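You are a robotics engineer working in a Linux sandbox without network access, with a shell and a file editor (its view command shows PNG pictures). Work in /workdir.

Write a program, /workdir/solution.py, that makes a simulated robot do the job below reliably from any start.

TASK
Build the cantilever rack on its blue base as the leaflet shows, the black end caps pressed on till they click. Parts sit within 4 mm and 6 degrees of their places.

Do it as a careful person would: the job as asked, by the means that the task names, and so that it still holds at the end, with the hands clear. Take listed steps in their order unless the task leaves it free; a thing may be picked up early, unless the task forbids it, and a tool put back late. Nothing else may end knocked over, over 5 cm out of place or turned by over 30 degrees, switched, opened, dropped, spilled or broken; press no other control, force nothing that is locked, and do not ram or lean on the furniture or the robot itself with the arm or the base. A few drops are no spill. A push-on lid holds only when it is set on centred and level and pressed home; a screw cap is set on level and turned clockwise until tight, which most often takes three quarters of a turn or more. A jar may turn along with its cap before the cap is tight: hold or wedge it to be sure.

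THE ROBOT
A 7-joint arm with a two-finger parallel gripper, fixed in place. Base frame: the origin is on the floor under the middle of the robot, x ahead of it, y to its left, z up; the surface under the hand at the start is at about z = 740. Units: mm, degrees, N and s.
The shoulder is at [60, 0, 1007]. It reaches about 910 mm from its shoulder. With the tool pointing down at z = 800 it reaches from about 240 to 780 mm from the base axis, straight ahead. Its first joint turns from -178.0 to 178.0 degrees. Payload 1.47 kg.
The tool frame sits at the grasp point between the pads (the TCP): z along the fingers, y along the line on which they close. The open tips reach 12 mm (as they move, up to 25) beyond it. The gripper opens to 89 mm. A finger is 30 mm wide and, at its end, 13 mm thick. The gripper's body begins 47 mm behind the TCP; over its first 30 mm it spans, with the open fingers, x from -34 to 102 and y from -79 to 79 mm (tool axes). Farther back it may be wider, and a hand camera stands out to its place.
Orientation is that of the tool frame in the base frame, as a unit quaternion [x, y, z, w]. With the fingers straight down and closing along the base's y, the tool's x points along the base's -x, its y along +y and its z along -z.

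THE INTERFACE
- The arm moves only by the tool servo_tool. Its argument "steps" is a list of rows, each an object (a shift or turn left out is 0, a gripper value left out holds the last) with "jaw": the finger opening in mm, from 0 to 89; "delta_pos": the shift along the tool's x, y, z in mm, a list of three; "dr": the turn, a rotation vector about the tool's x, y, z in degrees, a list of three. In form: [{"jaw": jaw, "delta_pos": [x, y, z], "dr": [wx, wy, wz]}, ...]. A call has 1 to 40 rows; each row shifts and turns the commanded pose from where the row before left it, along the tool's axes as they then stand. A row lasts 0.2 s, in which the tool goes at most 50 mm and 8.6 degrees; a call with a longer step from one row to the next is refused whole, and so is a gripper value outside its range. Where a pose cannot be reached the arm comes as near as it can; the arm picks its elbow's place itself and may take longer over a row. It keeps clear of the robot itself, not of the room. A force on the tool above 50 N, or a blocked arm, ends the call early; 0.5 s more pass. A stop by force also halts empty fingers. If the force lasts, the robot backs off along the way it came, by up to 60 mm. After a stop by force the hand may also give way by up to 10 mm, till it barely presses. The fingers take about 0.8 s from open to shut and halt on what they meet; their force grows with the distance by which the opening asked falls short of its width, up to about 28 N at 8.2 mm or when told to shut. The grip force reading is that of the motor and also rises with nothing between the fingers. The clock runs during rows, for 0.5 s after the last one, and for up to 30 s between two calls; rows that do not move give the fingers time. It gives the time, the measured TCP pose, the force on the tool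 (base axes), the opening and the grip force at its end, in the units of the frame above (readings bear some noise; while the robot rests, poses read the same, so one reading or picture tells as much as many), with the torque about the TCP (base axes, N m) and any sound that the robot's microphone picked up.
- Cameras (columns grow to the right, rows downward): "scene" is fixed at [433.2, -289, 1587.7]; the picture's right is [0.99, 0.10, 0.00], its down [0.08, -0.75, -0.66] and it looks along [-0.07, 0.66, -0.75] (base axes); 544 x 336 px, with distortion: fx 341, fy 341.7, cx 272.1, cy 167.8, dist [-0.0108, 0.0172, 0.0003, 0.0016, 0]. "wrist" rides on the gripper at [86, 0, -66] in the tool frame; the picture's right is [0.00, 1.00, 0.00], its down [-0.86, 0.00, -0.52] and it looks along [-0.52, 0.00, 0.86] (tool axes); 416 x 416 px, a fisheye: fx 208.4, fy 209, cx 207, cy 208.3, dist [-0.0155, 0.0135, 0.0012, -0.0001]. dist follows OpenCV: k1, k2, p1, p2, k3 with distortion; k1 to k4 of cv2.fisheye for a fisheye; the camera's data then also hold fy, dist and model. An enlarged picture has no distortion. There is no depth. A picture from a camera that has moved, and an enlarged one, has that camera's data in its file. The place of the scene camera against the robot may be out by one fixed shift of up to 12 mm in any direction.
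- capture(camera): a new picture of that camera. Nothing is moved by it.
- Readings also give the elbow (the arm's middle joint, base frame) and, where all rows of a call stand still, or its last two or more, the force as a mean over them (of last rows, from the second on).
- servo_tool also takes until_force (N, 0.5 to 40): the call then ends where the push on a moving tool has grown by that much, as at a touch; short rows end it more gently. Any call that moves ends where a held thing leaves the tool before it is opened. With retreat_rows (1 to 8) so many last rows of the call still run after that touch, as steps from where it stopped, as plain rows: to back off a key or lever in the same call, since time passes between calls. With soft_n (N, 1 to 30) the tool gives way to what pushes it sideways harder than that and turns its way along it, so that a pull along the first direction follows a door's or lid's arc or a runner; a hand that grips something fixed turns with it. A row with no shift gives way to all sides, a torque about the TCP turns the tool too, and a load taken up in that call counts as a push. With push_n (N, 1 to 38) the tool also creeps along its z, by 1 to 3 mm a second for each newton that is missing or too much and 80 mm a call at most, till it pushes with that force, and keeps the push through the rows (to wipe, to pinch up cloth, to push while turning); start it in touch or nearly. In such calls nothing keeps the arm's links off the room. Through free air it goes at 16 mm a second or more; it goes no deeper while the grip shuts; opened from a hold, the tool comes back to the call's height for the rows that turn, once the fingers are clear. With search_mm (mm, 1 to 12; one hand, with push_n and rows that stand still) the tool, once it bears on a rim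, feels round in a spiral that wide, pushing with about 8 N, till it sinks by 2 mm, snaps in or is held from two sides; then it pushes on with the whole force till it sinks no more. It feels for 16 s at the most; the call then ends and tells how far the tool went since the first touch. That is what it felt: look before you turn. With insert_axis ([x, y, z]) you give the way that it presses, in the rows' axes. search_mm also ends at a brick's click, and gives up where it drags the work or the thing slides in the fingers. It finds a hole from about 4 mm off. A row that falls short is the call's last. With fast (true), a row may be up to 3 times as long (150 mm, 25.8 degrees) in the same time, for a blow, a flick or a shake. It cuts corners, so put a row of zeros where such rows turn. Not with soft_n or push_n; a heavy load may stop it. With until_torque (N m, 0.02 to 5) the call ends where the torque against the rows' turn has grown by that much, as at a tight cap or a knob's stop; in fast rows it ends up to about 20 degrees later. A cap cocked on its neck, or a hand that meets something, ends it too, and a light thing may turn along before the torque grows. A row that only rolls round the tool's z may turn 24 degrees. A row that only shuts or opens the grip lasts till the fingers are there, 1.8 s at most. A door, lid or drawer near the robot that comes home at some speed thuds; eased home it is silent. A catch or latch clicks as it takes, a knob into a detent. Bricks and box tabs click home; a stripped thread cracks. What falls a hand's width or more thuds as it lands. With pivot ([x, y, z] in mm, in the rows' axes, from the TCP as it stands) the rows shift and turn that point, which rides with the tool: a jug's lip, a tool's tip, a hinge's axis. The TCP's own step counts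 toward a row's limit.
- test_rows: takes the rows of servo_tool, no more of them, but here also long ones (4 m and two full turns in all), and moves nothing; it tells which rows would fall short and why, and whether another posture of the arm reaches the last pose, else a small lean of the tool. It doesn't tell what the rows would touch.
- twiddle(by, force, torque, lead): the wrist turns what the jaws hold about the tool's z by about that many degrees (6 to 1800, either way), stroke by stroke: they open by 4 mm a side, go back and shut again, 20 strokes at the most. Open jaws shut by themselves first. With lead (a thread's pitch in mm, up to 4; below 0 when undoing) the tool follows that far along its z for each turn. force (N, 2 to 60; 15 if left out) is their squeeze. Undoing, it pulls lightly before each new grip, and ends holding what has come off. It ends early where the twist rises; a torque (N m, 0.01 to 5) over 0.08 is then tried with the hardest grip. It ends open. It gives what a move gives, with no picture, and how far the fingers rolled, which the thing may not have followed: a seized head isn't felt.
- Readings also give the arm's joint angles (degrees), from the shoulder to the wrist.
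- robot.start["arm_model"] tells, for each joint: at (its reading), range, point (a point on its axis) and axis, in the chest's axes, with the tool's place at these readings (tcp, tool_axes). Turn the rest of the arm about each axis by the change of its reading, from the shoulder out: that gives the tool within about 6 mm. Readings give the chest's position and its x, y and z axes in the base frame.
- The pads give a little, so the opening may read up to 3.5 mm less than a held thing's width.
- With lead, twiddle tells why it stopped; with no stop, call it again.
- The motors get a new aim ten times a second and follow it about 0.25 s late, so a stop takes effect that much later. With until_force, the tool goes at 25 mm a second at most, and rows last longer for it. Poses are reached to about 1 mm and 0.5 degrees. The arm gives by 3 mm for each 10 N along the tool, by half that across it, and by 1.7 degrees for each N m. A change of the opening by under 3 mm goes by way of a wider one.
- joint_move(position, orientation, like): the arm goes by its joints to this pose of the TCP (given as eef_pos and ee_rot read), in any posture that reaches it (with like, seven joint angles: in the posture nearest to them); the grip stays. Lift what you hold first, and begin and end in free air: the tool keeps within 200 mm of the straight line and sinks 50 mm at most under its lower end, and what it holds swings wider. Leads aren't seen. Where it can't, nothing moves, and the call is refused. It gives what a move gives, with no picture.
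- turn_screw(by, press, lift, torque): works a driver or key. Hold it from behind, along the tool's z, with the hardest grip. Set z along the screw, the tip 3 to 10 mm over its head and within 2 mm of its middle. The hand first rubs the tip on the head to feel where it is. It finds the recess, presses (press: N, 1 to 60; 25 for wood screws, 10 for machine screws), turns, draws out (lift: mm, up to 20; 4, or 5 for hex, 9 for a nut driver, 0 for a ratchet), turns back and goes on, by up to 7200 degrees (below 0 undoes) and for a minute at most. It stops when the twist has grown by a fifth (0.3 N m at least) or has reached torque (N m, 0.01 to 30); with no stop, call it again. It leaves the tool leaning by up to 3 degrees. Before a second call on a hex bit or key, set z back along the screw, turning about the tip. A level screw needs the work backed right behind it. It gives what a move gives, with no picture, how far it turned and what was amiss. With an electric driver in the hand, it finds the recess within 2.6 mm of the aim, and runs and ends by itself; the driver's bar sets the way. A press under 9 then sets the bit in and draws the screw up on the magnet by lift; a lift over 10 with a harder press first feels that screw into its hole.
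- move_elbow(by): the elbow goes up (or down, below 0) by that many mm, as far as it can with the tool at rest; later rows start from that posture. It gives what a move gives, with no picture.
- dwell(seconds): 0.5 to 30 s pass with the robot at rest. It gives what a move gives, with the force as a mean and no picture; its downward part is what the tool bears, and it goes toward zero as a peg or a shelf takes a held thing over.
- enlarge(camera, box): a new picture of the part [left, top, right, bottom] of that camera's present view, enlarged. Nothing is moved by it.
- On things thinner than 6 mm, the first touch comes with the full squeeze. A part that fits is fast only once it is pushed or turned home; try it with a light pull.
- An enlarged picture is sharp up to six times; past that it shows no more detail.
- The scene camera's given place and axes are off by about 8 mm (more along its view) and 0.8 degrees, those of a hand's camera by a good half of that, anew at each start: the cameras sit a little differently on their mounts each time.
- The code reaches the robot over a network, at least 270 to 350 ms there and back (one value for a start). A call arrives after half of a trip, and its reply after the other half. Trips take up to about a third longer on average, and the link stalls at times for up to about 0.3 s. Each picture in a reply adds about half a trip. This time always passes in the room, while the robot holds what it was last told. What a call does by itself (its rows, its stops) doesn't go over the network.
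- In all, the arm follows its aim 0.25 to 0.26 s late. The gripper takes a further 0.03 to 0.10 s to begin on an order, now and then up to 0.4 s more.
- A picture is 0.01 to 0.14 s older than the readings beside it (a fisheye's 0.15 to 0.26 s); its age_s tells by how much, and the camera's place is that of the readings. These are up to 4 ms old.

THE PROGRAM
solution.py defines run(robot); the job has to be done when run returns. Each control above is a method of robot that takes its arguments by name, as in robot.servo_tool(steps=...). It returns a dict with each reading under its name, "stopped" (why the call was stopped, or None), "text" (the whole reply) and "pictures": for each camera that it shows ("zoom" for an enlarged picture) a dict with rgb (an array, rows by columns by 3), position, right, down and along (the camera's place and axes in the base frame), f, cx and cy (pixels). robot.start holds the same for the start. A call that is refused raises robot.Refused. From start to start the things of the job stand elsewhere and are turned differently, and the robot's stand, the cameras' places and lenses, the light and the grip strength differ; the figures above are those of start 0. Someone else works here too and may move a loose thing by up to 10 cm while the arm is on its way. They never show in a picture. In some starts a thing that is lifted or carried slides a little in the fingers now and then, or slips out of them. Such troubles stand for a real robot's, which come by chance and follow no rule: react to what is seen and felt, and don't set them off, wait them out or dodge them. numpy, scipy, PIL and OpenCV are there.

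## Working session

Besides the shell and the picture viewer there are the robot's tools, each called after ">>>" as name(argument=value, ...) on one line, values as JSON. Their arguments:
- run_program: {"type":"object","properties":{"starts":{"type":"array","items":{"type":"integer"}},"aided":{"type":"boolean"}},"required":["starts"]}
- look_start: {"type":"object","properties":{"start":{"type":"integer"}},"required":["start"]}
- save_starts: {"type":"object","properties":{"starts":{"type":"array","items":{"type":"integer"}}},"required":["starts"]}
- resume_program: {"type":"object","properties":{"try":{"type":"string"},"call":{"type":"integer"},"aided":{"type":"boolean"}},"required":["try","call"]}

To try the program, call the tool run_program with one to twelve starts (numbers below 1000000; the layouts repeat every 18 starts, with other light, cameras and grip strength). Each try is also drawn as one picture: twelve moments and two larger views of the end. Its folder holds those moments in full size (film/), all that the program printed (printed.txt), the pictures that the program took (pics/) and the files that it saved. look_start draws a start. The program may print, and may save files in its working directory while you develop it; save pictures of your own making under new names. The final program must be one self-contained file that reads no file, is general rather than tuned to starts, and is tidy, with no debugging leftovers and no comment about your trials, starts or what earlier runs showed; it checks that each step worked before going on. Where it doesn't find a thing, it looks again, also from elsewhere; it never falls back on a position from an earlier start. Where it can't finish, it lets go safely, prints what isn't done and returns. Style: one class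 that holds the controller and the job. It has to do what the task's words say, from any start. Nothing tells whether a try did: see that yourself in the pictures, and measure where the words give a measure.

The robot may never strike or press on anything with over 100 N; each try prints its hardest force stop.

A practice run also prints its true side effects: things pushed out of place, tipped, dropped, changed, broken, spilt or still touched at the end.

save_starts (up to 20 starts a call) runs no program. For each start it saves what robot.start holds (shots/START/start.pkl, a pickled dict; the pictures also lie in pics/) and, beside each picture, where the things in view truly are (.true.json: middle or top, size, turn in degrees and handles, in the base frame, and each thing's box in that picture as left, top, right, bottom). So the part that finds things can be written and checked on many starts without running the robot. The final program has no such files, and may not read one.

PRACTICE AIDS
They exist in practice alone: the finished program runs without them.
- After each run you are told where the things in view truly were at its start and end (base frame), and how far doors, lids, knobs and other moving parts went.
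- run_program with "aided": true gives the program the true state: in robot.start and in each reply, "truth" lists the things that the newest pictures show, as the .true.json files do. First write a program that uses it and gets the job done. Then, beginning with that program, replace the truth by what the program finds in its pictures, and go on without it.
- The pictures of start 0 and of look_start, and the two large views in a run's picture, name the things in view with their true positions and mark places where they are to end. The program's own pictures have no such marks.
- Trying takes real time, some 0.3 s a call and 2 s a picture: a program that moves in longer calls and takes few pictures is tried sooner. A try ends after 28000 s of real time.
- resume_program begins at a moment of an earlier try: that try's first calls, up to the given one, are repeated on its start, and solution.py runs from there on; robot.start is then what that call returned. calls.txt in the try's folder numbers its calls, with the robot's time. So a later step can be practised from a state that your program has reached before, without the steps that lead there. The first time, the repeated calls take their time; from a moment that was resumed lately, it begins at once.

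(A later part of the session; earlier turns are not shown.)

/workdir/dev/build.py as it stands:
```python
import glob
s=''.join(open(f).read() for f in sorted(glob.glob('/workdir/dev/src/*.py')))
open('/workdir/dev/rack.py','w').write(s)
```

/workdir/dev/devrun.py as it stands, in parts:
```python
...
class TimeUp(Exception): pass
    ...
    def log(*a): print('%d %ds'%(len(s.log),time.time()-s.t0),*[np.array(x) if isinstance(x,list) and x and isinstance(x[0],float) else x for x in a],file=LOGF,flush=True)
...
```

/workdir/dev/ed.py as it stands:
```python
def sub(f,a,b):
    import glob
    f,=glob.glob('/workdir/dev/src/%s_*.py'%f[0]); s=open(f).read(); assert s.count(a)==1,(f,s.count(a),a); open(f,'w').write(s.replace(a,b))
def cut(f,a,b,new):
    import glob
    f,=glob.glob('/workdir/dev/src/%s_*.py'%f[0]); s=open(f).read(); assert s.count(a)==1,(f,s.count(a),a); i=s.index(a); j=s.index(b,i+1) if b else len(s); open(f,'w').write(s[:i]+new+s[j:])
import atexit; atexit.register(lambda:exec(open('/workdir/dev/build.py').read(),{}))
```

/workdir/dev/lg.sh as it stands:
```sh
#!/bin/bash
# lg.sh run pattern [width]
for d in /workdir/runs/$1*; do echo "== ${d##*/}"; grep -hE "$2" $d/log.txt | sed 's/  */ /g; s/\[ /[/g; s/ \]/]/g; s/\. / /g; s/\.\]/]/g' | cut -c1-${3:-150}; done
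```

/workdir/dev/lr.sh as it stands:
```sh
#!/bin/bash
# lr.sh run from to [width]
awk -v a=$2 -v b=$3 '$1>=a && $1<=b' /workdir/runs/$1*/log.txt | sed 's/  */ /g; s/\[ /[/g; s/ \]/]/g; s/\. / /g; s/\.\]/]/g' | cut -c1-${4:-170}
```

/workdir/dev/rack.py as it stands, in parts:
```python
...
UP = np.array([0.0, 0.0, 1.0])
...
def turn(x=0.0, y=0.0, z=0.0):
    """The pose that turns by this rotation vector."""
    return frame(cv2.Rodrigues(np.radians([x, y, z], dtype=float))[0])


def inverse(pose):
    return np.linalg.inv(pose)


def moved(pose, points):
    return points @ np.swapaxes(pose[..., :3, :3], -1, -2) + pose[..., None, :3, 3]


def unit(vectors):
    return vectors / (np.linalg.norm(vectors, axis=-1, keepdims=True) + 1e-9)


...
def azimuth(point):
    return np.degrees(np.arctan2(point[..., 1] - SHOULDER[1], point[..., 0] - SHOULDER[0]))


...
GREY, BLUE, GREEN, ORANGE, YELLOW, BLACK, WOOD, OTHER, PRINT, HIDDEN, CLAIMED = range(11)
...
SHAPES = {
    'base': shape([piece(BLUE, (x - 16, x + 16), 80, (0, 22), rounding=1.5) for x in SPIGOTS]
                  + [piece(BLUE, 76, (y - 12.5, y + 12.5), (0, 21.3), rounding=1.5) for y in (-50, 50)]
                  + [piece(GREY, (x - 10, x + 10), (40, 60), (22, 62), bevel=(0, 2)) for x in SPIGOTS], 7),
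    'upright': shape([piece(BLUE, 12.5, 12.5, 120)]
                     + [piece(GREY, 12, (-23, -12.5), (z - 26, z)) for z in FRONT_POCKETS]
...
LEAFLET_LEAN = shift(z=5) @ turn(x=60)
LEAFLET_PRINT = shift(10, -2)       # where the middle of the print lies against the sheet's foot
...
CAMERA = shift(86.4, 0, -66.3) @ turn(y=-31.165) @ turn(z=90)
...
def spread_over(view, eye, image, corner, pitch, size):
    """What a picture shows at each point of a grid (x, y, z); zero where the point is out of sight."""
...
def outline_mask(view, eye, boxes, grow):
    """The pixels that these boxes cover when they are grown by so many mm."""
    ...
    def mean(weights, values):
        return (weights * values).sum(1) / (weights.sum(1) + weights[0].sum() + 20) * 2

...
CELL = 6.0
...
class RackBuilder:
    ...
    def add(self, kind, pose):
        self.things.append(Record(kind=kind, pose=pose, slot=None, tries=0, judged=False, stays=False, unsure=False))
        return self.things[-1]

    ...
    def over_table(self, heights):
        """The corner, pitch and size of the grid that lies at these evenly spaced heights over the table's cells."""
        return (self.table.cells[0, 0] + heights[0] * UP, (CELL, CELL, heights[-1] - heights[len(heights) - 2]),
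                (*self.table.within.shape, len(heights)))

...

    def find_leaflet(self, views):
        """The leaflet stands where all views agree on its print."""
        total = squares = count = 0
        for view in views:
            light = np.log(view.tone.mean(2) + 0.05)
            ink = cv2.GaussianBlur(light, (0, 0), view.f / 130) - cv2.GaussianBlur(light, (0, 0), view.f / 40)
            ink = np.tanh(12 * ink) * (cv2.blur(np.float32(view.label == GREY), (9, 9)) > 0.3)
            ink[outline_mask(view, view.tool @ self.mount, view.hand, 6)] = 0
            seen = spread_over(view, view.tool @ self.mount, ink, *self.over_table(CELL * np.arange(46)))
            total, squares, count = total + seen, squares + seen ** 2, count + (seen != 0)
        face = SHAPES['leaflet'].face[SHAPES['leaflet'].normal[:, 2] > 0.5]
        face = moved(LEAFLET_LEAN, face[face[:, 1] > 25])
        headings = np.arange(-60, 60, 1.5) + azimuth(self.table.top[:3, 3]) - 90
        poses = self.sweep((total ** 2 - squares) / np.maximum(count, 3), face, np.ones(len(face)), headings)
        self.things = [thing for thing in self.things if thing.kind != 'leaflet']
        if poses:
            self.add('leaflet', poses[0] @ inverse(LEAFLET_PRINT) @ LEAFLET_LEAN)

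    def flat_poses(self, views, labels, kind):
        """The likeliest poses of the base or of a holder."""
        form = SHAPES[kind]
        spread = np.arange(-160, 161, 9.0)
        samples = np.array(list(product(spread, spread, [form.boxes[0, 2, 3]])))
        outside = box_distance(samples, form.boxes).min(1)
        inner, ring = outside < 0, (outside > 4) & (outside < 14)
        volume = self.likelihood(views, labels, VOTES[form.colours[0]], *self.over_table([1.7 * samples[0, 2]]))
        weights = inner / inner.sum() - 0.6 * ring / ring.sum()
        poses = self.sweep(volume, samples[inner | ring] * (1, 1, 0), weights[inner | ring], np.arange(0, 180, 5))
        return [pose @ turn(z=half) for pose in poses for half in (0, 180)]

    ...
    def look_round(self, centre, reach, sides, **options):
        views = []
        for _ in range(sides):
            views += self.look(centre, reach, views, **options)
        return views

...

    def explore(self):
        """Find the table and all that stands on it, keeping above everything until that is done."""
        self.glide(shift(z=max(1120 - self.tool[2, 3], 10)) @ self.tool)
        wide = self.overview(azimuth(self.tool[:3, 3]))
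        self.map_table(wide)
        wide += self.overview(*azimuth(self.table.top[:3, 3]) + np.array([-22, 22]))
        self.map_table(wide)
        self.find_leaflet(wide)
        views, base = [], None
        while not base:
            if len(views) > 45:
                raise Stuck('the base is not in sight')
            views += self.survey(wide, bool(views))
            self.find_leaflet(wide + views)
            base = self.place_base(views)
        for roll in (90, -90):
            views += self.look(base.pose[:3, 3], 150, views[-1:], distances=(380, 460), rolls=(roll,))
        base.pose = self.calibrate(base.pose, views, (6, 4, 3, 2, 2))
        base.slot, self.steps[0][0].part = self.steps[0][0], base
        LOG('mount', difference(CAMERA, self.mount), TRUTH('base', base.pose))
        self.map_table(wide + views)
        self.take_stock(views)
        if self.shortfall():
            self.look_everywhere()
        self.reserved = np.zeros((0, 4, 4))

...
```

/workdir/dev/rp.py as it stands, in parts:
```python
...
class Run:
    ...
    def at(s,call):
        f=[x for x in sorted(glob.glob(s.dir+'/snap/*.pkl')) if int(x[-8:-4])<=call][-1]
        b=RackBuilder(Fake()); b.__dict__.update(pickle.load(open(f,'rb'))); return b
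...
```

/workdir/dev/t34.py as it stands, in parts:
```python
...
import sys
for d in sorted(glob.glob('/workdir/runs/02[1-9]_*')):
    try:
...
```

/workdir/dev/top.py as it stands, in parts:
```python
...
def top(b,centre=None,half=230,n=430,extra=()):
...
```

View /tmp/m.png

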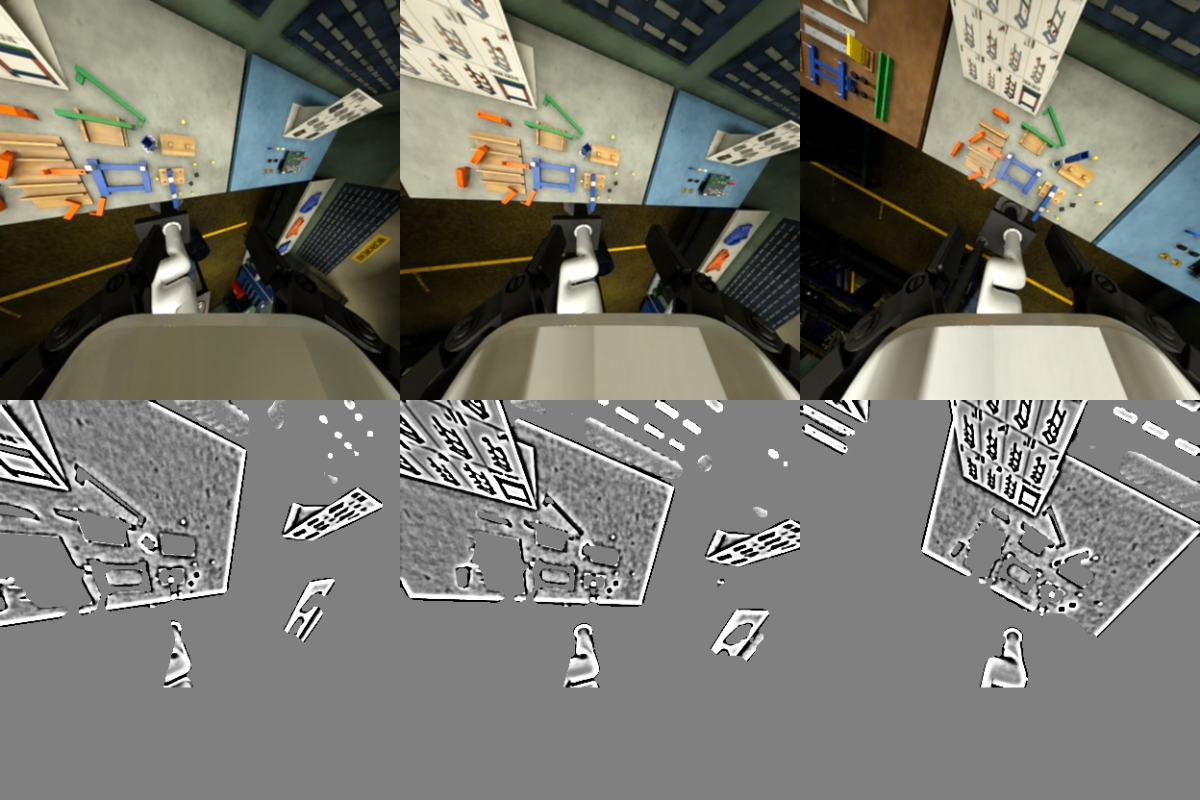

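```bash
cd /workdir/dev; export OMP_NUM_THREADS=1 OPENBLAS_NUM_THREADS=1; cat > t36.py <<'EOF'
from rp import *
import sys
def vols(b,views):
    total=squares=count=clutter=0
    for view in views:
        light=np.log(view.tone.mean(2)+0.05)
        ink=cv2.GaussianBlur(light,(0,0),view.f/130)-cv2.GaussianBlur(light,(0,0),view.f/40)
        k=int(view.f/12)|1
        paper=cv2.blur(np.float32(view.label==GREY),(9,9))>0.3
        paper2=cv2.blur(np.float32(view.label==GREY),(k,k))>0.3
        m=np.dstack([np.tanh(12*ink)*paper,~paper2,np.ones_like(ink)]).astype(np.float32)
        m[outline_mask(view,view.tool@b.mount,view.hand,6)]=0
        s=spread_over(view,view.tool@b.mount,m,*b.over_table(CELL*np.arange(46)))
        total,squares,count,clutter=total+s[...,0],squares+s[...,0]**2,count+(s[...,0]!=0),clutter+s[...,1:]
    return (total**2-squares)/np.maximum(count,3),clutter[...,0]/np.maximum(clutter[...,1],2),clutter[...,0]
def sweep(self,volume,samples,headings):
    padded=np.pad(np.moveaxis(volume,2,0),((0,0),(60,60),(60,60))).astype(np.float32)
    rows,columns=self.table.within.shape
    scores=np.zeros((len(headings),rows,columns),np.float32)
    for score,heading in zip(scores,headings):
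        for (i,j,k) in np.rint(moved(turn(z=heading),samples)/CELL).astype(int): score+=padded[k,60+i:60+i+rows,60+j:60+j+columns]
    return scores*self.table.within/len(samples)
def one(d):
    n=d.split('/')[-1]; r=Run(n); b=r.at(min(int(x[-8:-4]) for x in glob.glob(d+'/snap/*.pkl'))); b.greys=[]; b.mount=CAMERA
    V=r.views(b,0,80); out=n[-12:]+' L%d'%(int(n[-3:])%18)
    face=SHAPES['leaflet'].face[SHAPES['leaflet'].normal[:,2]>0.5]; face=moved(LEAFLET_LEAN,face[face[:,1]>25])
    H=np.arange(-60,60,1.5)+azimuth(b.table.top[:3,3])-90
    for views in (V[:3],V):
        A,Cl,_=vols(b,views); SA=sweep(b,A,face,H); SC=sweep(b,Cl,face,H)
        for lam in (0,0.3):
            S=SA-lam*SC; k,i,j=np.unravel_index(S.argmax(),S.shape); p=b.table.cells[i,j]
            far=np.linalg.norm(b.table.cells-p,axis=2)>150
            out+=' | %s h%d %.2f/%.2f c%.2f'%(p[:2].astype(int),H[k]-H[40],S.max(),(S*far).max(),SC[k,i,j])
    return out
from multiprocessing import Pool
with Pool(2) as p:
    for o in p.imap(one,sorted(glob.glob('/workdir/runs/02[1-9]_*'))): print(o.replace('  ',' '),flush=True)
EOF
time python3 t36.py
```

```text
021_start149 L5 | [-156 768] h-37 1.02/0.90 c0.04 | [-156 768] h-37 1.01/0.90 c0.04 | [132 654] h22 2.57/2.08 c0.00 | [132 654] h22 2.57/2.06 c0.00
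021_start150 L6 | [372 24] h-6 0.54/0.52 c0.15 | [378 18] h-6 0.50/0.45 c0.14 | [390 702] h-4 1.80/1.37 c0.01 | [390 702] h-4 1.80/1.35 c0.01
021_start152 L8 | [324 546] h-25 0.55/0.53 c0.32 | [324 468] h-19 0.46/0.46 c0.24 | [768 450] h-12 1.93/1.41 c0.05 | [768 450] h-12 1.92/1.36 c0.05
021_start153 L9 | [324 666] h-1 0.87/0.83 c0.00 | [324 666] h-1 0.87/0.80 c0.00 | [330 660] h-1 1.64/1.36 c0.00 | [330 660] h-1 1.64/1.23 c0.00
022_start146 L2 | [312 726] h-1 0.68/0.65 c0.02 | [312 726] h-1 0.67/0.63 c0.02 | [222 252] h-4 1.62/1.45 c0.27 | [222 252] h-4 1.54/1.42 c0.27
022_start147 L3 | [-90 720] h15 0.84/0.68 c0.01 | [-90 720] h15 0.84/0.65 c0.01 | [-84 720] h16 2.64/1.91 c0.01 | [-84 720] h16 2.63/1.89 c0.01
022_start156 L12 | [-126 648] h9 0.93/0.84 c0.00 | [-126 648] h9 0.93/0.83 c0.00 | [-114 636] h12 1.44/1.16 c0.00 | [-114 636] h12 1.44/1.15 c0.00
022_start158 L14 | [336 714] h-7 0.80/0.66 c0.03 | [336 714] h-7 0.79/0.65 c0.03 | [366 708] h-4 1.96/1.55 c0.02 | [366 708] h-4 1.96/1.45 c0.02
023_start151 L7 | [ 624 -252] h58 0.53/0.47 c0.19 | [ 624 -252] h58 0.47/0.46 c0.19 | [666 624] h-33 1.53/1.15 c0.00 | [666 624] h-33 1.53/1.14 c0.00
023_start155 L11 | [606 -12] h34 0.64/0.55 c0.01 | [606 -12] h34 0.64/0.53 c0.01 | [600 -12] h33 2.20/1.89 c0.01 | [600 -12] h33 2.19/1.86 c0.01
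023_start167 L5 | [138 648] h18 0.67/0.53 c0.00 | [138 648] h18 0.67/0.52 c0.00 | [138 654] h18 2.39/1.93 c0.00 | [138 654] h18 2.39/1.91 c0.00
023_start168 L6 | [402 696] h-1 0.83/0.61 c0.01 | [402 696] h-1 0.82/0.55 c0.01 | [378 726] h-4 1.68/1.46 c0.02 | [378 726] h-4 1.68/1.44 c0.02
024_start145 L1 | [330 900] h-52 0.68/0.65 c0.05 | [330 900] h-52 0.66/0.64 c0.05 | [432 708] h-4 1.54/1.22 c0.01 | [432 708] h-4 1.54/1.20 c0.01
024_start148 L4 | [-54 666] h16 0.53/0.50 c0.01 | [-54 666] h16 0.53/0.47 c0.01 | [-54 666] h18 2.20/1.90 c0.00 | [-54 666] h18 2.20/1.88 c0.00
024_start157 L13 | [ 36 654] h24 0.89/0.67 c0.01 | [ 36 654] h24 0.88/0.64 c0.01 | [ 36 654] h22 1.77/1.26 c0.01 | [ 36 654] h22 1.77/1.24 c0.01
024_start159 L15 | [ 210 -492] h30 1.00/0.81 c0.12 | [ 210 -456] h30 0.96/0.78 c0.10 | [624 30] h31 2.55/2.33 c0.01 | [624 30] h31 2.55/2.27 c0.01
025_start160 L16 | [-126 684] h10 0.97/0.74 c0.00 | [-126 684] h10 0.97/0.73 c0.00 | [-96 678] h13 1.97/1.59 c0.00 | [-96 678] h13 1.97/1.57 c0.00
025_start161 L17 | [288 102] h-15 0.61/0.51 c0.13 | [288 102] h-15 0.57/0.47 c0.13 | [294 102] h-15 1.35/1.24 c0.25 | [294 102] h-15 1.28/1.23 c0.25
025_start162 L0 | [150 966] h-53 0.81/0.71 c0.04 | [150 966] h-53 0.80/0.71 c0.04 | [264 786] h-16 1.90/1.57 c0.02 | [264 786] h-16 1.89/1.55 c0.02
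025_start166 L4 | [-54 690] h19 0.91/0.85 c0.02 | [-54 690] h19 0.91/0.84 c0.02 | [-42 672] h19 2.67/1.98 c0.00 | [-42 672] h19 2.67/1.97 c0.00
025_start172 L10 | [396 690] h12 0.87/0.71 c0.01 | [396 690] h12 0.87/0.70 c0.01 | [420 684] h13 2.01/1.37 c0.01 | [420 684] h13 2.00/1.34 c0.01
025_start174 L12 | [-78 648] h13 0.39/0.32 c0.01 | [-78 648] h13 0.38/0.28 c0.01 | [-102 642] h10 1.63/1.29 c0.01 | [-102 642] h10 1.63/1.27 c0.01
025_start176 L14 | [354 54] h3 0.60/0.59 c0.12 | [354 54] h3 0.57/0.51 c0.12 | [354 708] h-3 1.63/1.38 c0.01 | [354 708] h-3 1.63/1.36 c0.01
025_start186 L6 | [384 708] h-3 0.80/0.76 c0.01 | [384 708] h-3 0.80/0.74 c0.01 | [396 696] h-4 1.86/1.41 c0.00 | [396 696] h-4 1.86/1.38 c0.00
real	0m57.757s
user	1m47.828s
sys	0m3.396s
```

```bash
cd /workdir/dev; export OMP_NUM_THREADS=1 OPENBLAS_NUM_THREADS=1; python3 - <<'EOF'
s=open('t36.py').read()
s=s.replace("k=int(view.f/12)|1","k=int(view.f/8)|1")
s=s.replace("m=np.dstack([np.tanh(12*ink)*paper,~paper2,np.ones_like(ink)])","E=cv2.blur(np.abs(np.tanh(12*ink))*paper,(k,k))\n        m=np.dstack([np.tanh(12*ink)*paper,-np.clip((E-0.42)/0.15,-1,1),np.ones_like(ink)])")
s=s.replace("for lam in (0,0.3):","for lam in (3,):")
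s=s.replace("out+=' | %s h%d %.2f/%.2f c%.2f'%(p[:2].astype(int),H[k]-H[40],S.max(),(S*far).max(),SC[k,i,j])","out+=' | %s h%d %.2f/%.2f/%.2f c%.2f'%(p[:2].astype(int),H[k]-H[40],S.max(),(S*far).max(),(S*(np.linalg.norm(b.table.cells-p,axis=2)>250)).max(),-SC[k,i,j])")
open('t36.py','w').write(s)
EOF
time python3 t36.py
```

```text
021_start149 L5 | [120 654] h18 3.77/3.44/3.41 c0.96 | [132 654] h22 5.31/3.58/3.30 c0.91
021_start150 L6 | [390 678] h-3 2.38/1.68/1.31 c0.71 | [390 702] h-4 4.04/2.41/1.50 c0.75
021_start152 L8 | [750 498] h-6 2.13/1.47/1.34 c0.56 | [762 510] h-12 3.82/2.61/1.49 c0.65
021_start153 L9 | [306 678] h-9 3.78/3.38/3.23 c0.97 | [330 660] h-1 4.43/3.51/3.19 c0.93
022_start146 L2 | [294 738] h-9 3.52/3.11/2.96 c0.96 | [318 738] h-4 4.20/3.25/3.10 c0.92
022_start147 L3 | [-90 720] h12 3.57/3.17/2.79 c0.91 | [-84 720] h16 5.34/3.63/3.10 c0.90
022_start156 L12 | [-120 642] h9 3.76/3.50/3.02 c0.95 | [-114 636] h12 4.28/3.43/3.02 c0.95
022_start158 L14 | [342 696] h-10 2.97/2.70/2.69 c0.75 | [366 708] h-4 4.18/2.95/2.53 c0.74
023_start151 L7 | [ 540 -246] h58 2.22/2.16/2.16 c0.58 | [666 624] h-33 3.55/2.29/1.88 c0.67
023_start155 L11 | [606 -18] h34 3.22/3.07/3.07 c0.86 | [600 -12] h33 4.74/3.29/2.09 c0.85
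023_start167 L5 | [138 648] h18 3.05/2.86/2.77 c0.79 | [138 654] h18 4.75/3.12/2.89 c0.79
023_start168 L6 | [372 714] h-6 3.54/3.02/2.77 c0.91 | [396 702] h-4 4.37/3.06/2.76 c0.90
024_start145 L1 | [402 744] h-16 3.44/3.12/2.64 c0.94 | [432 702] h-4 4.22/3.35/3.06 c0.90
024_start148 L4 | [-42 654] h19 3.44/2.85/2.37 c0.98 | [-42 660] h18 5.08/3.47/2.45 c0.96
024_start157 L13 | [ 36 654] h24 3.72/3.30/2.85 c0.94 | [ 36 654] h22 4.54/3.29/2.98 c0.92
024_start159 L15 | [ 222 -330] h25 3.47/3.20/2.79 c0.91 | [624  6] h30 5.04/3.75/3.75 c0.84
025_start160 L16 | [-102 672] h13 3.76/3.39/3.01 c0.94 | [-108 678] h12 4.76/3.52/2.93 c0.93
025_start161 L17 | [ 282 -102] h-13 2.27/1.96/1.96 c0.60 | [738 444] h-16 3.50/2.34/2.22 c0.76
025_start162 L0 | [264 798] h-19 3.63/3.43/3.06 c0.98 | [264 786] h-16 4.71/3.56/3.09 c0.94
025_start166 L4 | [-72 672] h18 3.74/3.18/2.77 c0.94 | [-42 672] h19 5.48/3.85/3.00 c0.94
025_start172 L10 | [402 678] h10 3.55/3.19/3.09 c0.90 | [420 684] h13 4.58/3.14/2.89 c0.86
025_start174 L12 | [-96 642] h10 3.28/2.93/2.41 c0.98 | [-102 642] h10 4.39/2.97/2.46 c0.92
025_start176 L14 | [348 696] h0 2.95/2.39/2.29 c0.81 | [354 708] h-3 4.17/2.75/2.25 c0.85
025_start186 L6 | [384 708] h-3 3.51/3.12/2.89 c0.90 | [396 696] h-4 4.54/3.06/2.80 c0.89
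real	0m56.998s
user	1m45.818s
sys	0m3.560s
```

```bash
cd /workdir/dev; export OMP_NUM_THREADS=1 OPENBLAS_NUM_THREADS=1; cat > t35.py <<'EOF'
from rp import *
import sys
I=[]
for n,ks in (('025_start161',(2,9)),('024_start159',(0,2,5)),('021_start149',(1,))):
    r=Run(n); b=r.at(130); b.greys=[]
    V=r.views(b,0,80); W=[(p,v) for p,v in zip(r.P,V)]
    for p,v in [W[k] for k in ks]:
        light=np.log(v.tone.mean(2)+0.05)
        ink=cv2.GaussianBlur(light,(0,0),v.f/130)-cv2.GaussianBlur(light,(0,0),v.f/40)
        paper=cv2.blur(np.float32(v.label==GREY),(9,9))>0.3
        k=int(v.f/6)|1
        E=cv2.blur(np.float32((np.abs(ink)>0.12)&paper),(k,k))
        I.append(np.vstack([cv2.resize(p['rgb'],(250,250)),cv2.resize(cv2.applyColorMap(np.uint8(255*E),cv2.COLORMAP_JET)[...,::-1],(250,250))]))
cv2.imwrite('/tmp/m.png',np.hstack(I)[...,::-1])
EOF
python3 t35.py
```

```text
(no output)
```

View /tmp/m.png

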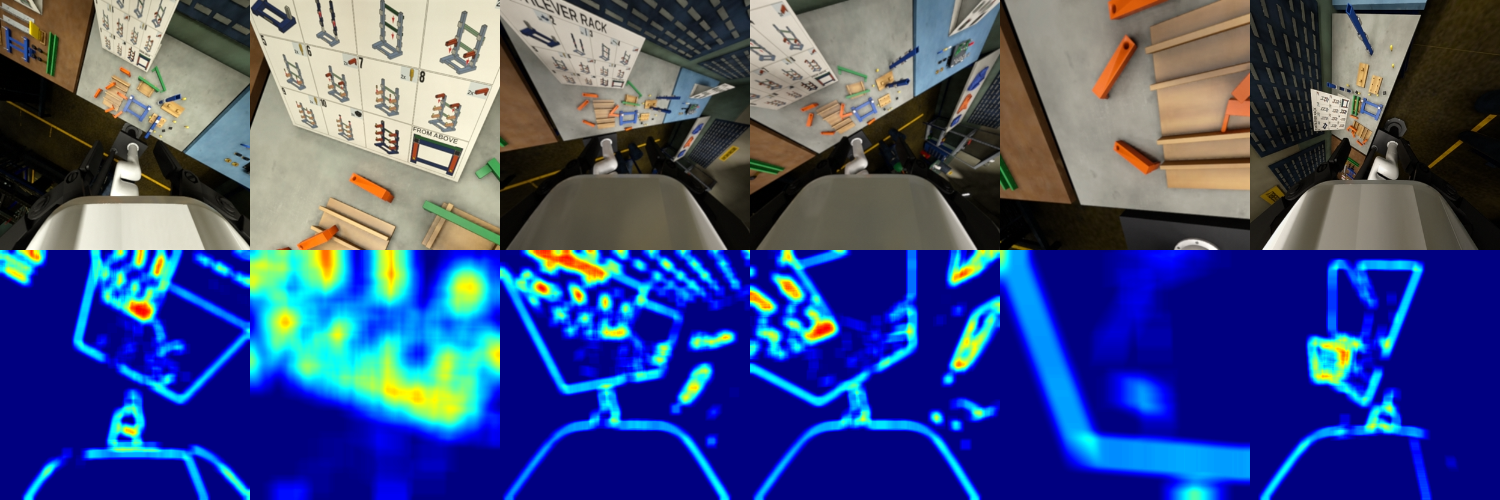

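```bash
cd /workdir/dev; export OMP_NUM_THREADS=1 OPENBLAS_NUM_THREADS=1; python3 - <<'EOF'
s=open('t36.py').read()
s=s.replace("k=int(view.f/8)|1","k=int(view.f/6)|1")
s=s.replace("E=cv2.blur(np.abs(np.tanh(12*ink))*paper,(k,k))","E=cv2.blur(np.float32((np.abs(ink)>0.12)&paper),(k,k))").replace("(E-0.42)/0.15","(E-0.14)/0.1")
open('t36.py','w').write(s)
EOF
time python3 t36.py
```

```text
021_start149 L5 | [120 654] h18 3.82/3.60/3.60 c0.97 | [132 654] h22 5.39/3.88/3.52 c0.94
021_start150 L6 | [390 672] h-6 2.43/1.91/1.91 c0.75 | [390 702] h-4 4.13/2.67/2.04 c0.78
021_start152 L8 | [738 480] h-6 1.71/1.64/1.64 c0.45 | [762 510] h-12 3.57/2.70/1.61 c0.57
021_start153 L9 | [306 678] h-9 3.78/3.61/3.47 c0.97 | [330 660] h-1 4.45/3.68/3.45 c0.94
022_start146 L2 | [276 768] h-10 3.57/3.25/3.03 c0.97 | [318 738] h-4 4.24/3.41/3.31 c0.94
022_start147 L3 | [-96 720] h12 3.65/3.35/3.07 c0.94 | [-84 720] h16 5.42/3.87/3.41 c0.93
022_start156 L12 | [-120 642] h9 3.63/3.57/3.26 c0.91 | [-114 636] h12 4.16/3.52/3.24 c0.91
022_start158 L14 | [216 900] h-45 2.84/2.83/2.83 c0.75 | [366 708] h-4 4.13/3.03/3.03 c0.72
023_start151 L7 | [228 18] h-28 3.06/3.01/3.01 c0.92 | [666 624] h-33 3.62/2.54/2.40 c0.69
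023_start155 L11 | [606 -18] h34 3.38/3.36/3.36 c0.91 | [600 -12] h33 4.91/3.72/3.23 c0.91
023_start167 L5 | [-120 756] h-30 2.92/2.45/2.45 c0.83 | [138 654] h18 4.48/3.23/3.04 c0.70
023_start168 L6 | [402 696] h-1 3.58/3.30/3.04 c0.92 | [396 702] h-4 4.44/3.23/2.97 c0.92
024_start145 L1 | [384 792] h-21 3.29/3.17/2.53 c0.90 | [432 708] h-4 4.18/3.39/3.24 c0.88
024_start148 L4 | [-54 666] h16 3.50/2.94/2.44 c0.99 | [-42 660] h18 5.13/3.75/2.69 c0.98
024_start157 L13 | [ 36 654] h24 3.72/3.40/3.09 c0.95 | [ 36 654] h22 4.60/3.58/3.23 c0.94
024_start159 L15 | [ 210 -456] h30 3.62/3.57/3.29 c0.88 | [624  6] h30 5.04/4.71/4.71 c0.84
025_start160 L16 | [-102 672] h13 3.78/3.56/3.08 c0.94 | [-108 678] h12 4.77/3.69/3.19 c0.93
025_start161 L17 | [ 282 -102] h-13 2.98/2.64/2.00 c0.84 | [738 444] h-16 3.55/3.39/3.39 c0.77
025_start162 L0 | [258 780] h-21 3.67/3.56/3.38 c0.99 | [264 786] h-16 4.81/3.81/3.43 c0.97
025_start166 L4 | [-72 672] h18 3.67/3.38/3.13 c0.92 | [-42 672] h19 5.46/3.94/3.34 c0.93
025_start172 L10 | [558 726] h-59 2.98/2.97/2.97 c0.87 | [420 684] h13 4.21/3.12/3.00 c0.73
025_start174 L12 | [-102 648] h9 3.35/3.07/2.62 c0.99 | [-102 642] h10 4.51/3.39/2.78 c0.96
025_start176 L14 | [348 696] h0 3.03/3.01/3.01 c0.84 | [354 708] h-3 4.23/3.10/3.10 c0.87
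025_start186 L6 | [390 690] h1 3.30/3.19/3.18 c0.84 | [396 696] h-4 4.37/3.06/3.04 c0.84
real	0m54.686s
user	1m43.253s
sys	0m2.279s
```

```bash
cd /workdir/dev; export OMP_NUM_THREADS=1 OPENBLAS_NUM_THREADS=1; python3 - <<'EOF'
s=open('t36.py').read()
s=s.replace("        total,squares,count,clutter=","""        n=(turn(z=azimuth(b.table.top[:3,3])-90)@LEAFLET_LEAN)[:3,2]
        P=np.float32(b.table.cells[:,:,None]+UP*CELL*np.arange(46)[:,None])
        w=np.clip(2.5*unit(np.float32((view.tool@b.mount)[:3,3])-P)@np.float32(n),0,1)
        s=s*w[...,None]
        total,squares,count,clutter=""").replace("count+(s[...,0]!=0)","count+(s[...,0]!=0)*w").replace("for lam in (3,):","for lam in (1,3):").replace("for views in (V[:3],V):","for views in (V,):")
open('t36.py','w').write(s)
EOF
time python3 t36.py
```

```text
021_start149 L5 | [132 654] h22 3.45/2.67/1.81 c0.94 | [132 654] h22 5.34/3.87/3.52 c0.94
021_start150 L6 | [390 702] h-4 2.58/1.81/1.06 c0.78 | [390 702] h-4 4.13/2.67/2.04 c0.78
021_start152 L8 | [762 510] h-12 2.44/2.04/1.27 c0.57 | [762 510] h-12 3.57/2.70/1.61 c0.57
021_start153 L9 | [330 660] h-1 2.57/1.85/1.72 c0.94 | [330 660] h-1 4.45/3.68/3.45 c0.94
022_start146 L2 | [318 738] h-4 2.36/1.62/1.62 c0.94 | [318 738] h-4 4.24/3.41/3.31 c0.94
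022_start147 L3 | [-84 720] h16 3.54/2.51/1.80 c0.93 | [-84 720] h16 5.40/3.85/3.42 c0.93
022_start156 L12 | [-114 636] h12 2.33/1.74/1.69 c0.91 | [-114 636] h12 4.14/3.53/3.34 c0.91
022_start158 L14 | [366 708] h-4 2.68/1.80/1.56 c0.72 | [366 708] h-4 4.12/2.95/2.95 c0.72
023_start151 L7 | [666 624] h-33 2.23/1.61/1.13 c0.69 | [666 624] h-33 3.62/2.54/2.32 c0.69
023_start155 L11 | [600 -12] h33 2.76/2.36/1.73 c0.90 | [600 -12] h33 4.57/3.58/2.96 c0.90
023_start167 L5 | [138 654] h18 3.08/2.36/1.74 c0.70 | [138 654] h18 4.47/3.23/3.03 c0.70
023_start168 L6 | [396 702] h-4 2.60/2.00/1.48 c0.92 | [396 702] h-4 4.44/3.23/2.97 c0.92
024_start145 L1 | [432 708] h-4 2.41/1.68/1.57 c0.88 | [432 708] h-4 4.17/3.39/3.24 c0.88
024_start148 L4 | [-48 666] h16 2.81/2.31/1.81 c0.97 | [-48 666] h16 4.76/3.69/2.58 c0.97
024_start157 L13 | [ 36 654] h22 2.60/1.72/1.51 c0.94 | [ 36 654] h22 4.48/3.53/3.19 c0.94
024_start159 L15 | [624  6] h30 2.93/2.08/2.08 c0.81 | [624  6] h30 4.55/3.80/3.80 c0.81
025_start160 L16 | [-108 678] h12 2.85/2.14/1.61 c0.93 | [-108 678] h12 4.72/3.67/3.18 c0.93
025_start161 L17 | [738 444] h-16 2.01/1.51/1.08 c0.77 | [738 444] h-16 3.55/2.46/2.30 c0.77
025_start162 L0 | [264 786] h-16 2.87/2.28/1.77 c0.97 | [264 786] h-16 4.81/3.81/3.43 c0.97
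025_start166 L4 | [-42 672] h19 3.31/2.40/1.76 c0.93 | [-42 672] h19 5.17/3.75/3.37 c0.93
025_start172 L10 | [420 684] h13 2.74/1.85/1.53 c0.73 | [420 684] h13 4.21/3.12/3.00 c0.73
025_start174 L12 | [-102 642] h10 2.55/1.91/1.42 c0.96 | [-102 642] h10 4.46/3.39/2.89 c0.96
025_start176 L14 | [354 708] h-3 2.50/1.90/1.16 c0.87 | [354 708] h-3 4.23/2.93/2.70 c0.87
025_start186 L6 | [396 696] h-4 2.70/1.82/1.53 c0.84 | [396 696] h-4 4.37/3.06/3.04 c0.84
real	1m10.793s
user	2m10.822s
sys	0m7.034s
```

```bash
cd /workdir/dev; export OMP_NUM_THREADS=1 OPENBLAS_NUM_THREADS=1; cat > /tmp/e.py <<'EOF'
from ed import *
cut('g','    def find_leaflet','    def flat_poses','''    def find_leaflet(self, views):
        """The leaflet stands where the views from before it all show print, and agree on that print."""
        heights, heading = CELL * np.arange(46), azimuth(self.table.top[:3, 3]) - 90
        points = np.float32(self.table.cells[:, :, None] + UP * heights[:, None])
        normal = np.float32((turn(z=heading) @ LEAFLET_LEAN)[:3, 2])
        sums = squares = 0
        for view in views:
            eye, light = view.tool @ self.mount, np.log(view.tone.mean(2) + 0.05)
            ink = cv2.GaussianBlur(light, (0, 0), view.f / 130) - cv2.GaussianBlur(light, (0, 0), view.f / 40)
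            paper = cv2.blur(np.float32(view.label == GREY), (9, 9)) > 0.3
            density = cv2.blur(np.float32((np.abs(ink) > 0.12) & paper), (int(view.f / 6) | 1,) * 2)
            maps = np.dstack([np.tanh(12 * ink) * paper, paper, np.clip(10 * density - 1.4, -1, 1), np.ones_like(ink)])
            maps[outline_mask(view, eye, view.hand, 6)] = 0
            facing = np.clip(2.5 * unit(np.float32(eye[:3, 3]) - points) @ normal, 0, 1)
            seen = spread_over(view, eye, np.float32(maps), *self.over_table(heights)) * facing[..., None]
            sums, squares = sums + seen, squares + seen[..., 0] ** 2
        ink, paper, printed, count = np.moveaxis(sums, 3, 0)
        volume = (ink ** 2 - squares) / np.maximum(paper, 3) + 2 * printed / np.maximum(count, 2)
        face = SHAPES['leaflet'].face[SHAPES['leaflet'].normal[:, 2] > 0.5]
        face = moved(LEAFLET_LEAN, face[face[:, 1] > 25])
        poses = self.sweep(volume, face, np.ones(len(face)), heading + np.arange(-60, 60, 1.5))
        self.things = [thing for thing in self.things if thing.kind != 'leaflet']
        return [self.add('leaflet', pose @ inverse(LEAFLET_PRINT) @ LEAFLET_LEAN) for pose in poses[:1]]

''')
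sub('k','''        self.find_leaflet(wide)
        views, base''','''        views, base''')
sub('k','''            self.find_leaflet(wide + views)
''','''            views += self.view_leaflet(wide + views)
''')
sub('k','''    def explore(self):''','''    def view_leaflet(self, views):
        """Find the leaflet in these views, and picture it from there until more views no longer change its place."""
        more, before = [], np.zeros(3)
        for _ in range(3):
            for leaflet in self.find_leaflet(views + more):
                middle = moved(leaflet.pose, SHAPES['leaflet'].centre[None])[0]
                if np.linalg.norm(middle - before) < 50:
                    return more
                more += self.look_round(middle, 330, 2, distances=(420, 500), leans=(36, 48))
                before = middle
        return more

    def explore(self):''')
EOF
PYTHONPATH=. python3 /tmp/e.py; cat > t37.py <<'EOF'
from rp import *
def one(d):
    n=d.split('/')[-1]; r=Run(n); b=r.at(min(int(x[-8:-4]) for x in glob.glob(d+'/snap/*.pkl'))); b.greys=[]; b.mount=CAMERA
    V=r.views(b,0,80); t0=time.time(); l=b.find_leaflet(V)[0].pose
    return n[-3:]+' L%d %s %d %.1fs'%(int(n[-3:])%18,l[:2,3].round(),np.degrees(np.arctan2(l[1,0],l[0,0])),time.time()-t0)
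from multiprocessing import Pool
with Pool(2) as p: print(*sorted(p.map(one,sorted(glob.glob('/workdir/runs/02[1-9]_*'))),key=lambda s:int(s.split()[1][1:])),sep='\n')
EOF
python3 t37.py; ./lg.sh 025_start186 "STUCK|ODD|REFUSED|search|errand|UNSEAT|examine|inspect|SLID|END|shoved" 120 | tail -45
```

```text
162 L0 [259. 795.] -51 5.2s
145 L1 [428. 717.] -53 5.1s
146 L2 [312. 746.] -44 5.4s
147 L3 [-94. 720.] 9 2.5s
148 L4 [-58. 669.] -4 2.4s
166 L4 [-52. 674.] -1 2.4s
149 L5 [122. 656.] -2 2.4s
167 L5 [128. 657.] -4 2.4s
150 L6 [385. 711.] -48 5.3s
168 L6 [391. 711.] -48 5.3s
186 L6 [391. 705.] -48 5.3s
151 L7 [668. 634.] -92 2.3s
152 L8 [763. 520.] -83 2.3s
153 L9 [324. 669.] -45 5.5s
172 L10 [413. 691.] -35 5.1s
155 L11 [601.  -2.] -86 2.4s
156 L12 [-124.  638.] 0 2.4s
174 L12 [-112.  644.] -2 2.4s
157 L13 [ 26. 656.] 0 2.6s
158 L14 [361. 717.] -48 5.5s
176 L14 [349. 717.] -47 5.3s
159 L15 [626.  16.] -89 2.5s
160 L16 [-106.  680.] 0 2.5s
161 L17 [740. 454.] -90 2.4s
168 305s search [653.1 596.4 748.3] []
168 305s errand pin [635.4 615.4 746.2]
184 328s search [635.4 615.4 746.2] []
184 330s errand pin [635.3 614.3 748.1]
204 357s search [606.5 624.1 748] []
204 358s errand pin [625.6 624.2 747.7]
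220 389s search [625.6 624.2 747.7] []
220 390s errand pin [625.7 623.6 748.6]
236 415s search [625.7 623.6 748.6] ['pin']
334 504s errand pin [625.2 624 747.7]
352 529s search [625.2 624 747.7] []
352 530s errand pin [625.2 624.4 747]
372 554s search [596 622.8 747.9] []
372 556s errand pin [620.8 626.9 745.9]
431 646s search [466.5 317.2 759.6] []
431 646s errand pin [433 301.2 748.8]
436 659s shoved [-7.5 -7.7 8.2] [0.4 -0.3 -0.5]
448 669s inspect [0.2 3.7 0.2 0 -0 -0.7] 0.56 True T[-0.9 0.1 0.4] tilt 0/0
453 682s shoved [-5.9 -5.4 3.7] [12.8 12.1 -3]
465 694s inspect [0.2 1 -0.1 0 0 -0.6] 0.56 True T[-0.6 0.5 0.3] tilt 0/0
487 724s search [492.8 290.4 746.8] []
487 725s errand pin [442.5 284.3 748.1]
512 764s search [429.3 281.3 748] []
512 764s errand pin [442.5 284.3 748.1]
531 789s search [442.5 284.3 748.1] []
531 790s errand pin [442.5 284.3 748.4]
722 1042s examine pin [0.6 -0.5 -1.3 1.1 -1.1 -4.7] 0.53 True T[-0.2 -0.9 0.2] tilt 1/1
872 1246s grip arm SLID [-2.4 0.4 -0.1 -1.6] 0.37 0.63 0.91 T[-1.3 0.6 1.9] tilt 32/32 G[11 -0 38]
980 1354s errand pin [621.2 626.4 747.7]
980 1359s errand pin [442.7 284.4 749]
999 1389s search [442.7 284.4 749] []
999 1390s errand pin [442.6 284.4 747.8]
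1096 1496s errand pin [442.9 284.5 748.7]
1114 1523s search [442.9 284.5 748.7] []
1114 1523s errand pin [621.2 626.4 747.5]
1114 1530s errand pin [442.4 284.4 748.3]
1132 1559s search [442.4 284.4 748.3] ['pin']
1228 1640s errand pin [442.7 284.5 749.1]
1333 1760s errand pin [443 284.4 748.3]
1352 1790s search [443 284.4 748.3] []
1352 1790s errand pin [621.2 626.7 747]
1352 1796s errand pin [442.6 284.3 748.2]
1449 1897s errand pin [442.8 284.4 748.4]
1449 1904s errand pin [621.1 626.3 747.5]
1449 1912s END ['pin', 'pin']
```

```bash
cd /workdir/dev; export OMP_NUM_THREADS=1 OPENBLAS_NUM_THREADS=1; ./lr.sh 025_start186 100 560 150 | grep -v "trim\|shares\|bearer"; cat > t33.py <<'EOF'
from rp import *
from top import top
import sys
r=Run(sys.argv[1]); c=np.array([float(sys.argv[2]),float(sys.argv[3]),0]); 
cv2.imwrite('/tmp/m.png',np.hstack([top(r.at(int(k)),c,int(sys.argv[4]),600) for k in sys.argv[5:]])[...,::-1])
EOF
python3 t33.py 025_start186 500 450 300 150 1449 >/dev/null
```

```text
107 197s confirm pin [0.4 -1.5 0.3 -2.6 -1.9 0] 0.51 [0.7 0.8] T[-0.1 -0.6 0.7] tilt 0/0
111 201s took [0.4 0.1 -0.3 0.1 -0.1 0.1] 13.7 27.5
115 207s grip pin [-0.2 0.4 -0.2 -1.7] 0.59 0.68 0.51 T[-0 0.6 -1.3] tilt 0/0 G[-0 -0 25]
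119 215s grip pin [-1.6 0.7 0.7 -0.7] 0.44 0.54 0.32 T[0.7 0.3 -0.8] tilt 0/1 G[-0 -0 25]
121 220s down [-0.2 0.1 1 -0 -0.1 -0.1] [0.5 0.9 1.2]
123 224s errand pin [626.7 611.6 748.7]
123 232s plan pin 1.9 [627 612 749] [-21 2 34] [0.4 -0.9 -0.1] [38 75 0 50 85 50 -108] 
131 242s confirm pin [-0.3 1.1 -0.1 1.9 3.3 0] 0.5 [1 0.9] T[0 -1.5 2] tilt 92/90
131 247s plan pin 5.3 [627 611 749] [-24 -13 -1] [0.7 -0.7 -0.2] [37 83 20 33 28 34 30] 
139 256s confirm pin [0.7 -0.6 0.6 -0.1 -1.2 0] 0.3 [1 0.9] T[-0.6 -1 1.2] tilt 91/90
149 267s search [627 610.5 749] []
149 270s errand pin [626 612.3 746.6]
149 280s plan pin 2.0 [626 612 747] [-25 6 34] [0.5 -0.9 -0.2] [40 70 0 59 92 44 -115] 
156 291s confirm pin [-1.7 1.1 -0.8 -0.2 -0.2 0] 0.47 [1 0.9] T[-0.1 -0.8 1.3] tilt 92/90
168 305s search [653.1 596.4 748.3] []
168 305s errand pin [635.4 615.4 746.2]
168 310s plan pin 3.7 [635 615 746] [-23 30 -21] [0.7 -0.5 -0.5] [35 79 20 43 8 20 51] 
175 320s confirm pin [-2.5 2.2 0.7 -0.5 -1.8 0] 0.19 [1 0.9] T[-0.5 -2 1.7] tilt 88/90
184 328s search [635.4 615.4 746.2] []
184 330s errand pin [635.3 614.3 748.1]
184 335s plan pin 3.8 [635 614 748] [-21 31 -12] [0.8 -0.6 -0.3] [33 78 20 42 20 28 -139] 
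191 343s confirm pin [0.1 0.2 -0 0.2 0.2 0] 0.53 [1 0.9] T[-0.7 -0.8 1] tilt 92/90
204 357s search [606.5 624.1 748] []
204 358s errand pin [625.6 624.2 747.7]
204 371s plan pin 5.6 [626 624 748] [-19 38 -7] [0.7 -0.7 -0.2] [33 80 20 38 25 37 -152] 
211 380s confirm pin [-0.8 0.5 0.5 1.2 0.3 -0] 0.41 [1 0.9] T[-0.8 -0.4 1.5] tilt 92/90
220 389s search [625.6 624.2 747.7] []
220 390s errand pin [625.7 623.6 748.6]
220 395s plan pin 4.2 [626 624 749] [-20 31 -23] [0.7 -0.6 -0.4] [35 78 20 45 15 19 53] 
227 404s confirm pin [0.3 0.6 0.4 1.2 -0.1 -0] 0.23 [0.9 1] T[-0.6 -1.1 1.3] tilt 91/90
236 415s search [625.7 623.6 748.6] ['pin']
334 503s stock [] [('cap', array([671., 21., 750]), ''), ('cap', array([629., 55., 750]), '')]
334 504s errand pin [625.2 624 747.7]
334 510s plan pin 5.8 [625 624 748] [-18 37 0] [0.6 -0.7 -0.2] [33 80 20 38 30 39 23] 
343 520s confirm pin [-0.2 1.2 0.1 0.7 0.7 -0] 0.2 [0.9 1] T[-0.7 -1.1 0.9] tilt 91/90
352 529s search [625.2 624 747.7] []
352 530s errand pin [625.2 624.4 747]
352 534s plan pin 5.2 [625 624 747] [-23 28 -26] [0.7 -0.6 -0.4] [36 82 20 36 20 26 40] 
359 543s confirm pin [-0.8 0.9 0.1 0.9 0.5 0] 0.28 [0.9 1] T[-0.7 -0.5 0.9] tilt 91/90
372 554s search [596 622.8 747.9] []
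372 556s errand pin [620.8 626.9 745.9]
372 562s plan upright 3.0 [540 163 860] [0 6 19] [-0 -0.7 -0.7] [34 10 0 128 -64 49 -58] 
380 570s confirm upright [0.2 0.5 0.6 0 0 -1.1] 0.65 [1 0.9] T[-0.6 0.2 0.8] tilt 0/0
383 573s took [-0.3 -0.7 -0.4 0.1 0.3 -0.1] 24.9 28.1
387 579s grip upright [0.9 -0 -0.6 -1.1] 0.57 0.59 0.68 T[-0.3 0.2 -1] tilt 0/0 G[10 0 18]
387 580s plan upright 0.6 [303 371 882] [-0 6 19] [0 -0.7 -0.7] [54 39 -0 76 5 110 6] 
391 586s grip upright [1.4 0.1 -0.8 -1.1] 0.57 0.62 0.50 T[-0.6 -0.2 0.1] tilt 0/0 G[10 0 17]
393 590s in [-0.4 -0.2 0.6 0.1 0.1 -0.1] [-0.5 0.3 -3.3] stopped in row 13: 
397 594s seated upright [-0.2 -0.5 0.2 0.1 -0.1 -0] 0.75 [0.9] T[-0.2 -0.7 0.3] tilt 0/0
397 595s plan upright 7.1 [426 393 780] [0 17 65] [-0 -0.5 -0.9] [70 45 0 87 -44 81 141] 
404 601s confirm upright [0.3 -0.5 -0.1 0.1 0.2 3.2] 0.7 [1 0.9] T[-0.7 -0.6 -0.4] tilt 81/81
407 604s took [-0.2 -0.1 0.4 0.1 0 -0.2] 24.8 27.8
411 612s grip upright [1.3 -0.2 -3.1 -1] 0.57 0.62 0.62 T[-0.7 0.8 0] tilt 81/80 G[18 -1 65]
411 612s plan upright 0.2 [437 250 882] [-0 18 65] [0 -0.5 -0.9] [37 26 0 85 -6 98 -10] 
415 627s grip upright [0.8 0.1 -2.6 2.4] 0.20 0.28 0.66 T[-0.5 0 -0.1] tilt 1/1 G[17 -0 65]
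418 635s in [0.2 0.2 0.1 0 0.1 0] [0.6 -0.8 -2.7] stopped in row 14: 
422 638s seated upright [0.1 -0 0.3 0 0.1 0] 0.76 [0.9] T[-0.6 -0 0.5] tilt 0/0
431 646s search [466.5 317.2 759.6] []
431 646s errand pin [433 301.2 748.8]
436 659s shoved [-7.5 -7.7 8.2] [0.4 -0.3 -0.5]
448 669s inspect [0.2 3.7 0.2 0 -0 -0.7] 0.56 True T[-0.9 0.1 0.4] tilt 0/0
453 682s shoved [-5.9 -5.4 3.7] [12.8 12.1 -3]
465 694s inspect [0.2 1 -0.1 0 0 -0.6] 0.56 True T[-0.6 0.5 0.3] tilt 0/0
465 700s plan pin 0.1 [433 301 749] [-23 -27 12] [0.8 0 0.6] [41 41 -0 91 3 79 -76] 
473 709s confirm pin [2.1 0.4 0 0 -2.8 0] 0.57 [0.9 0.9] T[-0.7 -0.3 -0.2] tilt 90/90
487 724s search [492.8 290.4 746.8] []
487 725s errand pin [442.5 284.3 748.1]
487 730s plan pin 1.6 [442 284 748] [-19 22 -36] [0.7 0 0.7] [28 55 -0 70 9 95 92] 
494 738s confirm pin [-0.3 0.1 13.5 179.8 6.3 1.8] 0.51 [0.7 0.7] T[-13.7 -3.7 1] tilt 89/90
494 746s plan pin 1.6 [429 281 748] [-22 29 -11] [0.9 -0.2 -0.4] [43 36 0 100 -3 71 -92] 
502 756s confirm pin [1 0.1 14.6 -178.1 -21 0.3] 0.25 [0.9 1] T[0.6 -0.4 0.2] tilt 91/90
512 764s search [429.3 281.3 748] []
512 764s errand pin [442.5 284.3 748.1]
512 770s plan pin 1.7 [442 284 748] [-21 12 -33] [0.9 0.5 0] [44 34 0 105 -29 61 -130] 
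521 780s confirm pin [0.1 -0.5 -1.2 1.2 -5.1 -0] 0.4 [0.8 0.9] T[0.6 0.1 1.1] tilt 87/90
531 789s search [442.5 284.3 748.1] []
531 790s errand pin [442.5 284.3 748.4]
531 795s plan pin 3.0 [442 284 748] [-23 12 -28] [0.6 0.8 0.2] [49 56 0 73 -31 97 144] 
540 806s confirm pin [2.6 -0.3 0.4 0.4 -0.3 -0] 0.4 [0.9 1] T[-0.9 -0.6 -1.2] tilt 89/90
540 812s plan tie 6.6 [423 476 762] [-36 0 34] [0 0 -1] [49 38 -0 92 -0 53 93] 
548 820s confirm tie [-0.8 -0.8 -0.2 -0.5 4 179.8] 0.85 [1 1] T?
548 820s plan tie 7.2 [425 476 762] [-36 0 34] [0 0 -1] [56 37 -0 94 0 49 -80] 
555 825s confirm tie [0.1 -0.3 0.9 -2.3 -0.2 0] 0.87 [1 1] T?
558 828s took [-0.5 0.1 -0.4 -0.1 -0 -0.1] 15.1 28.0
```

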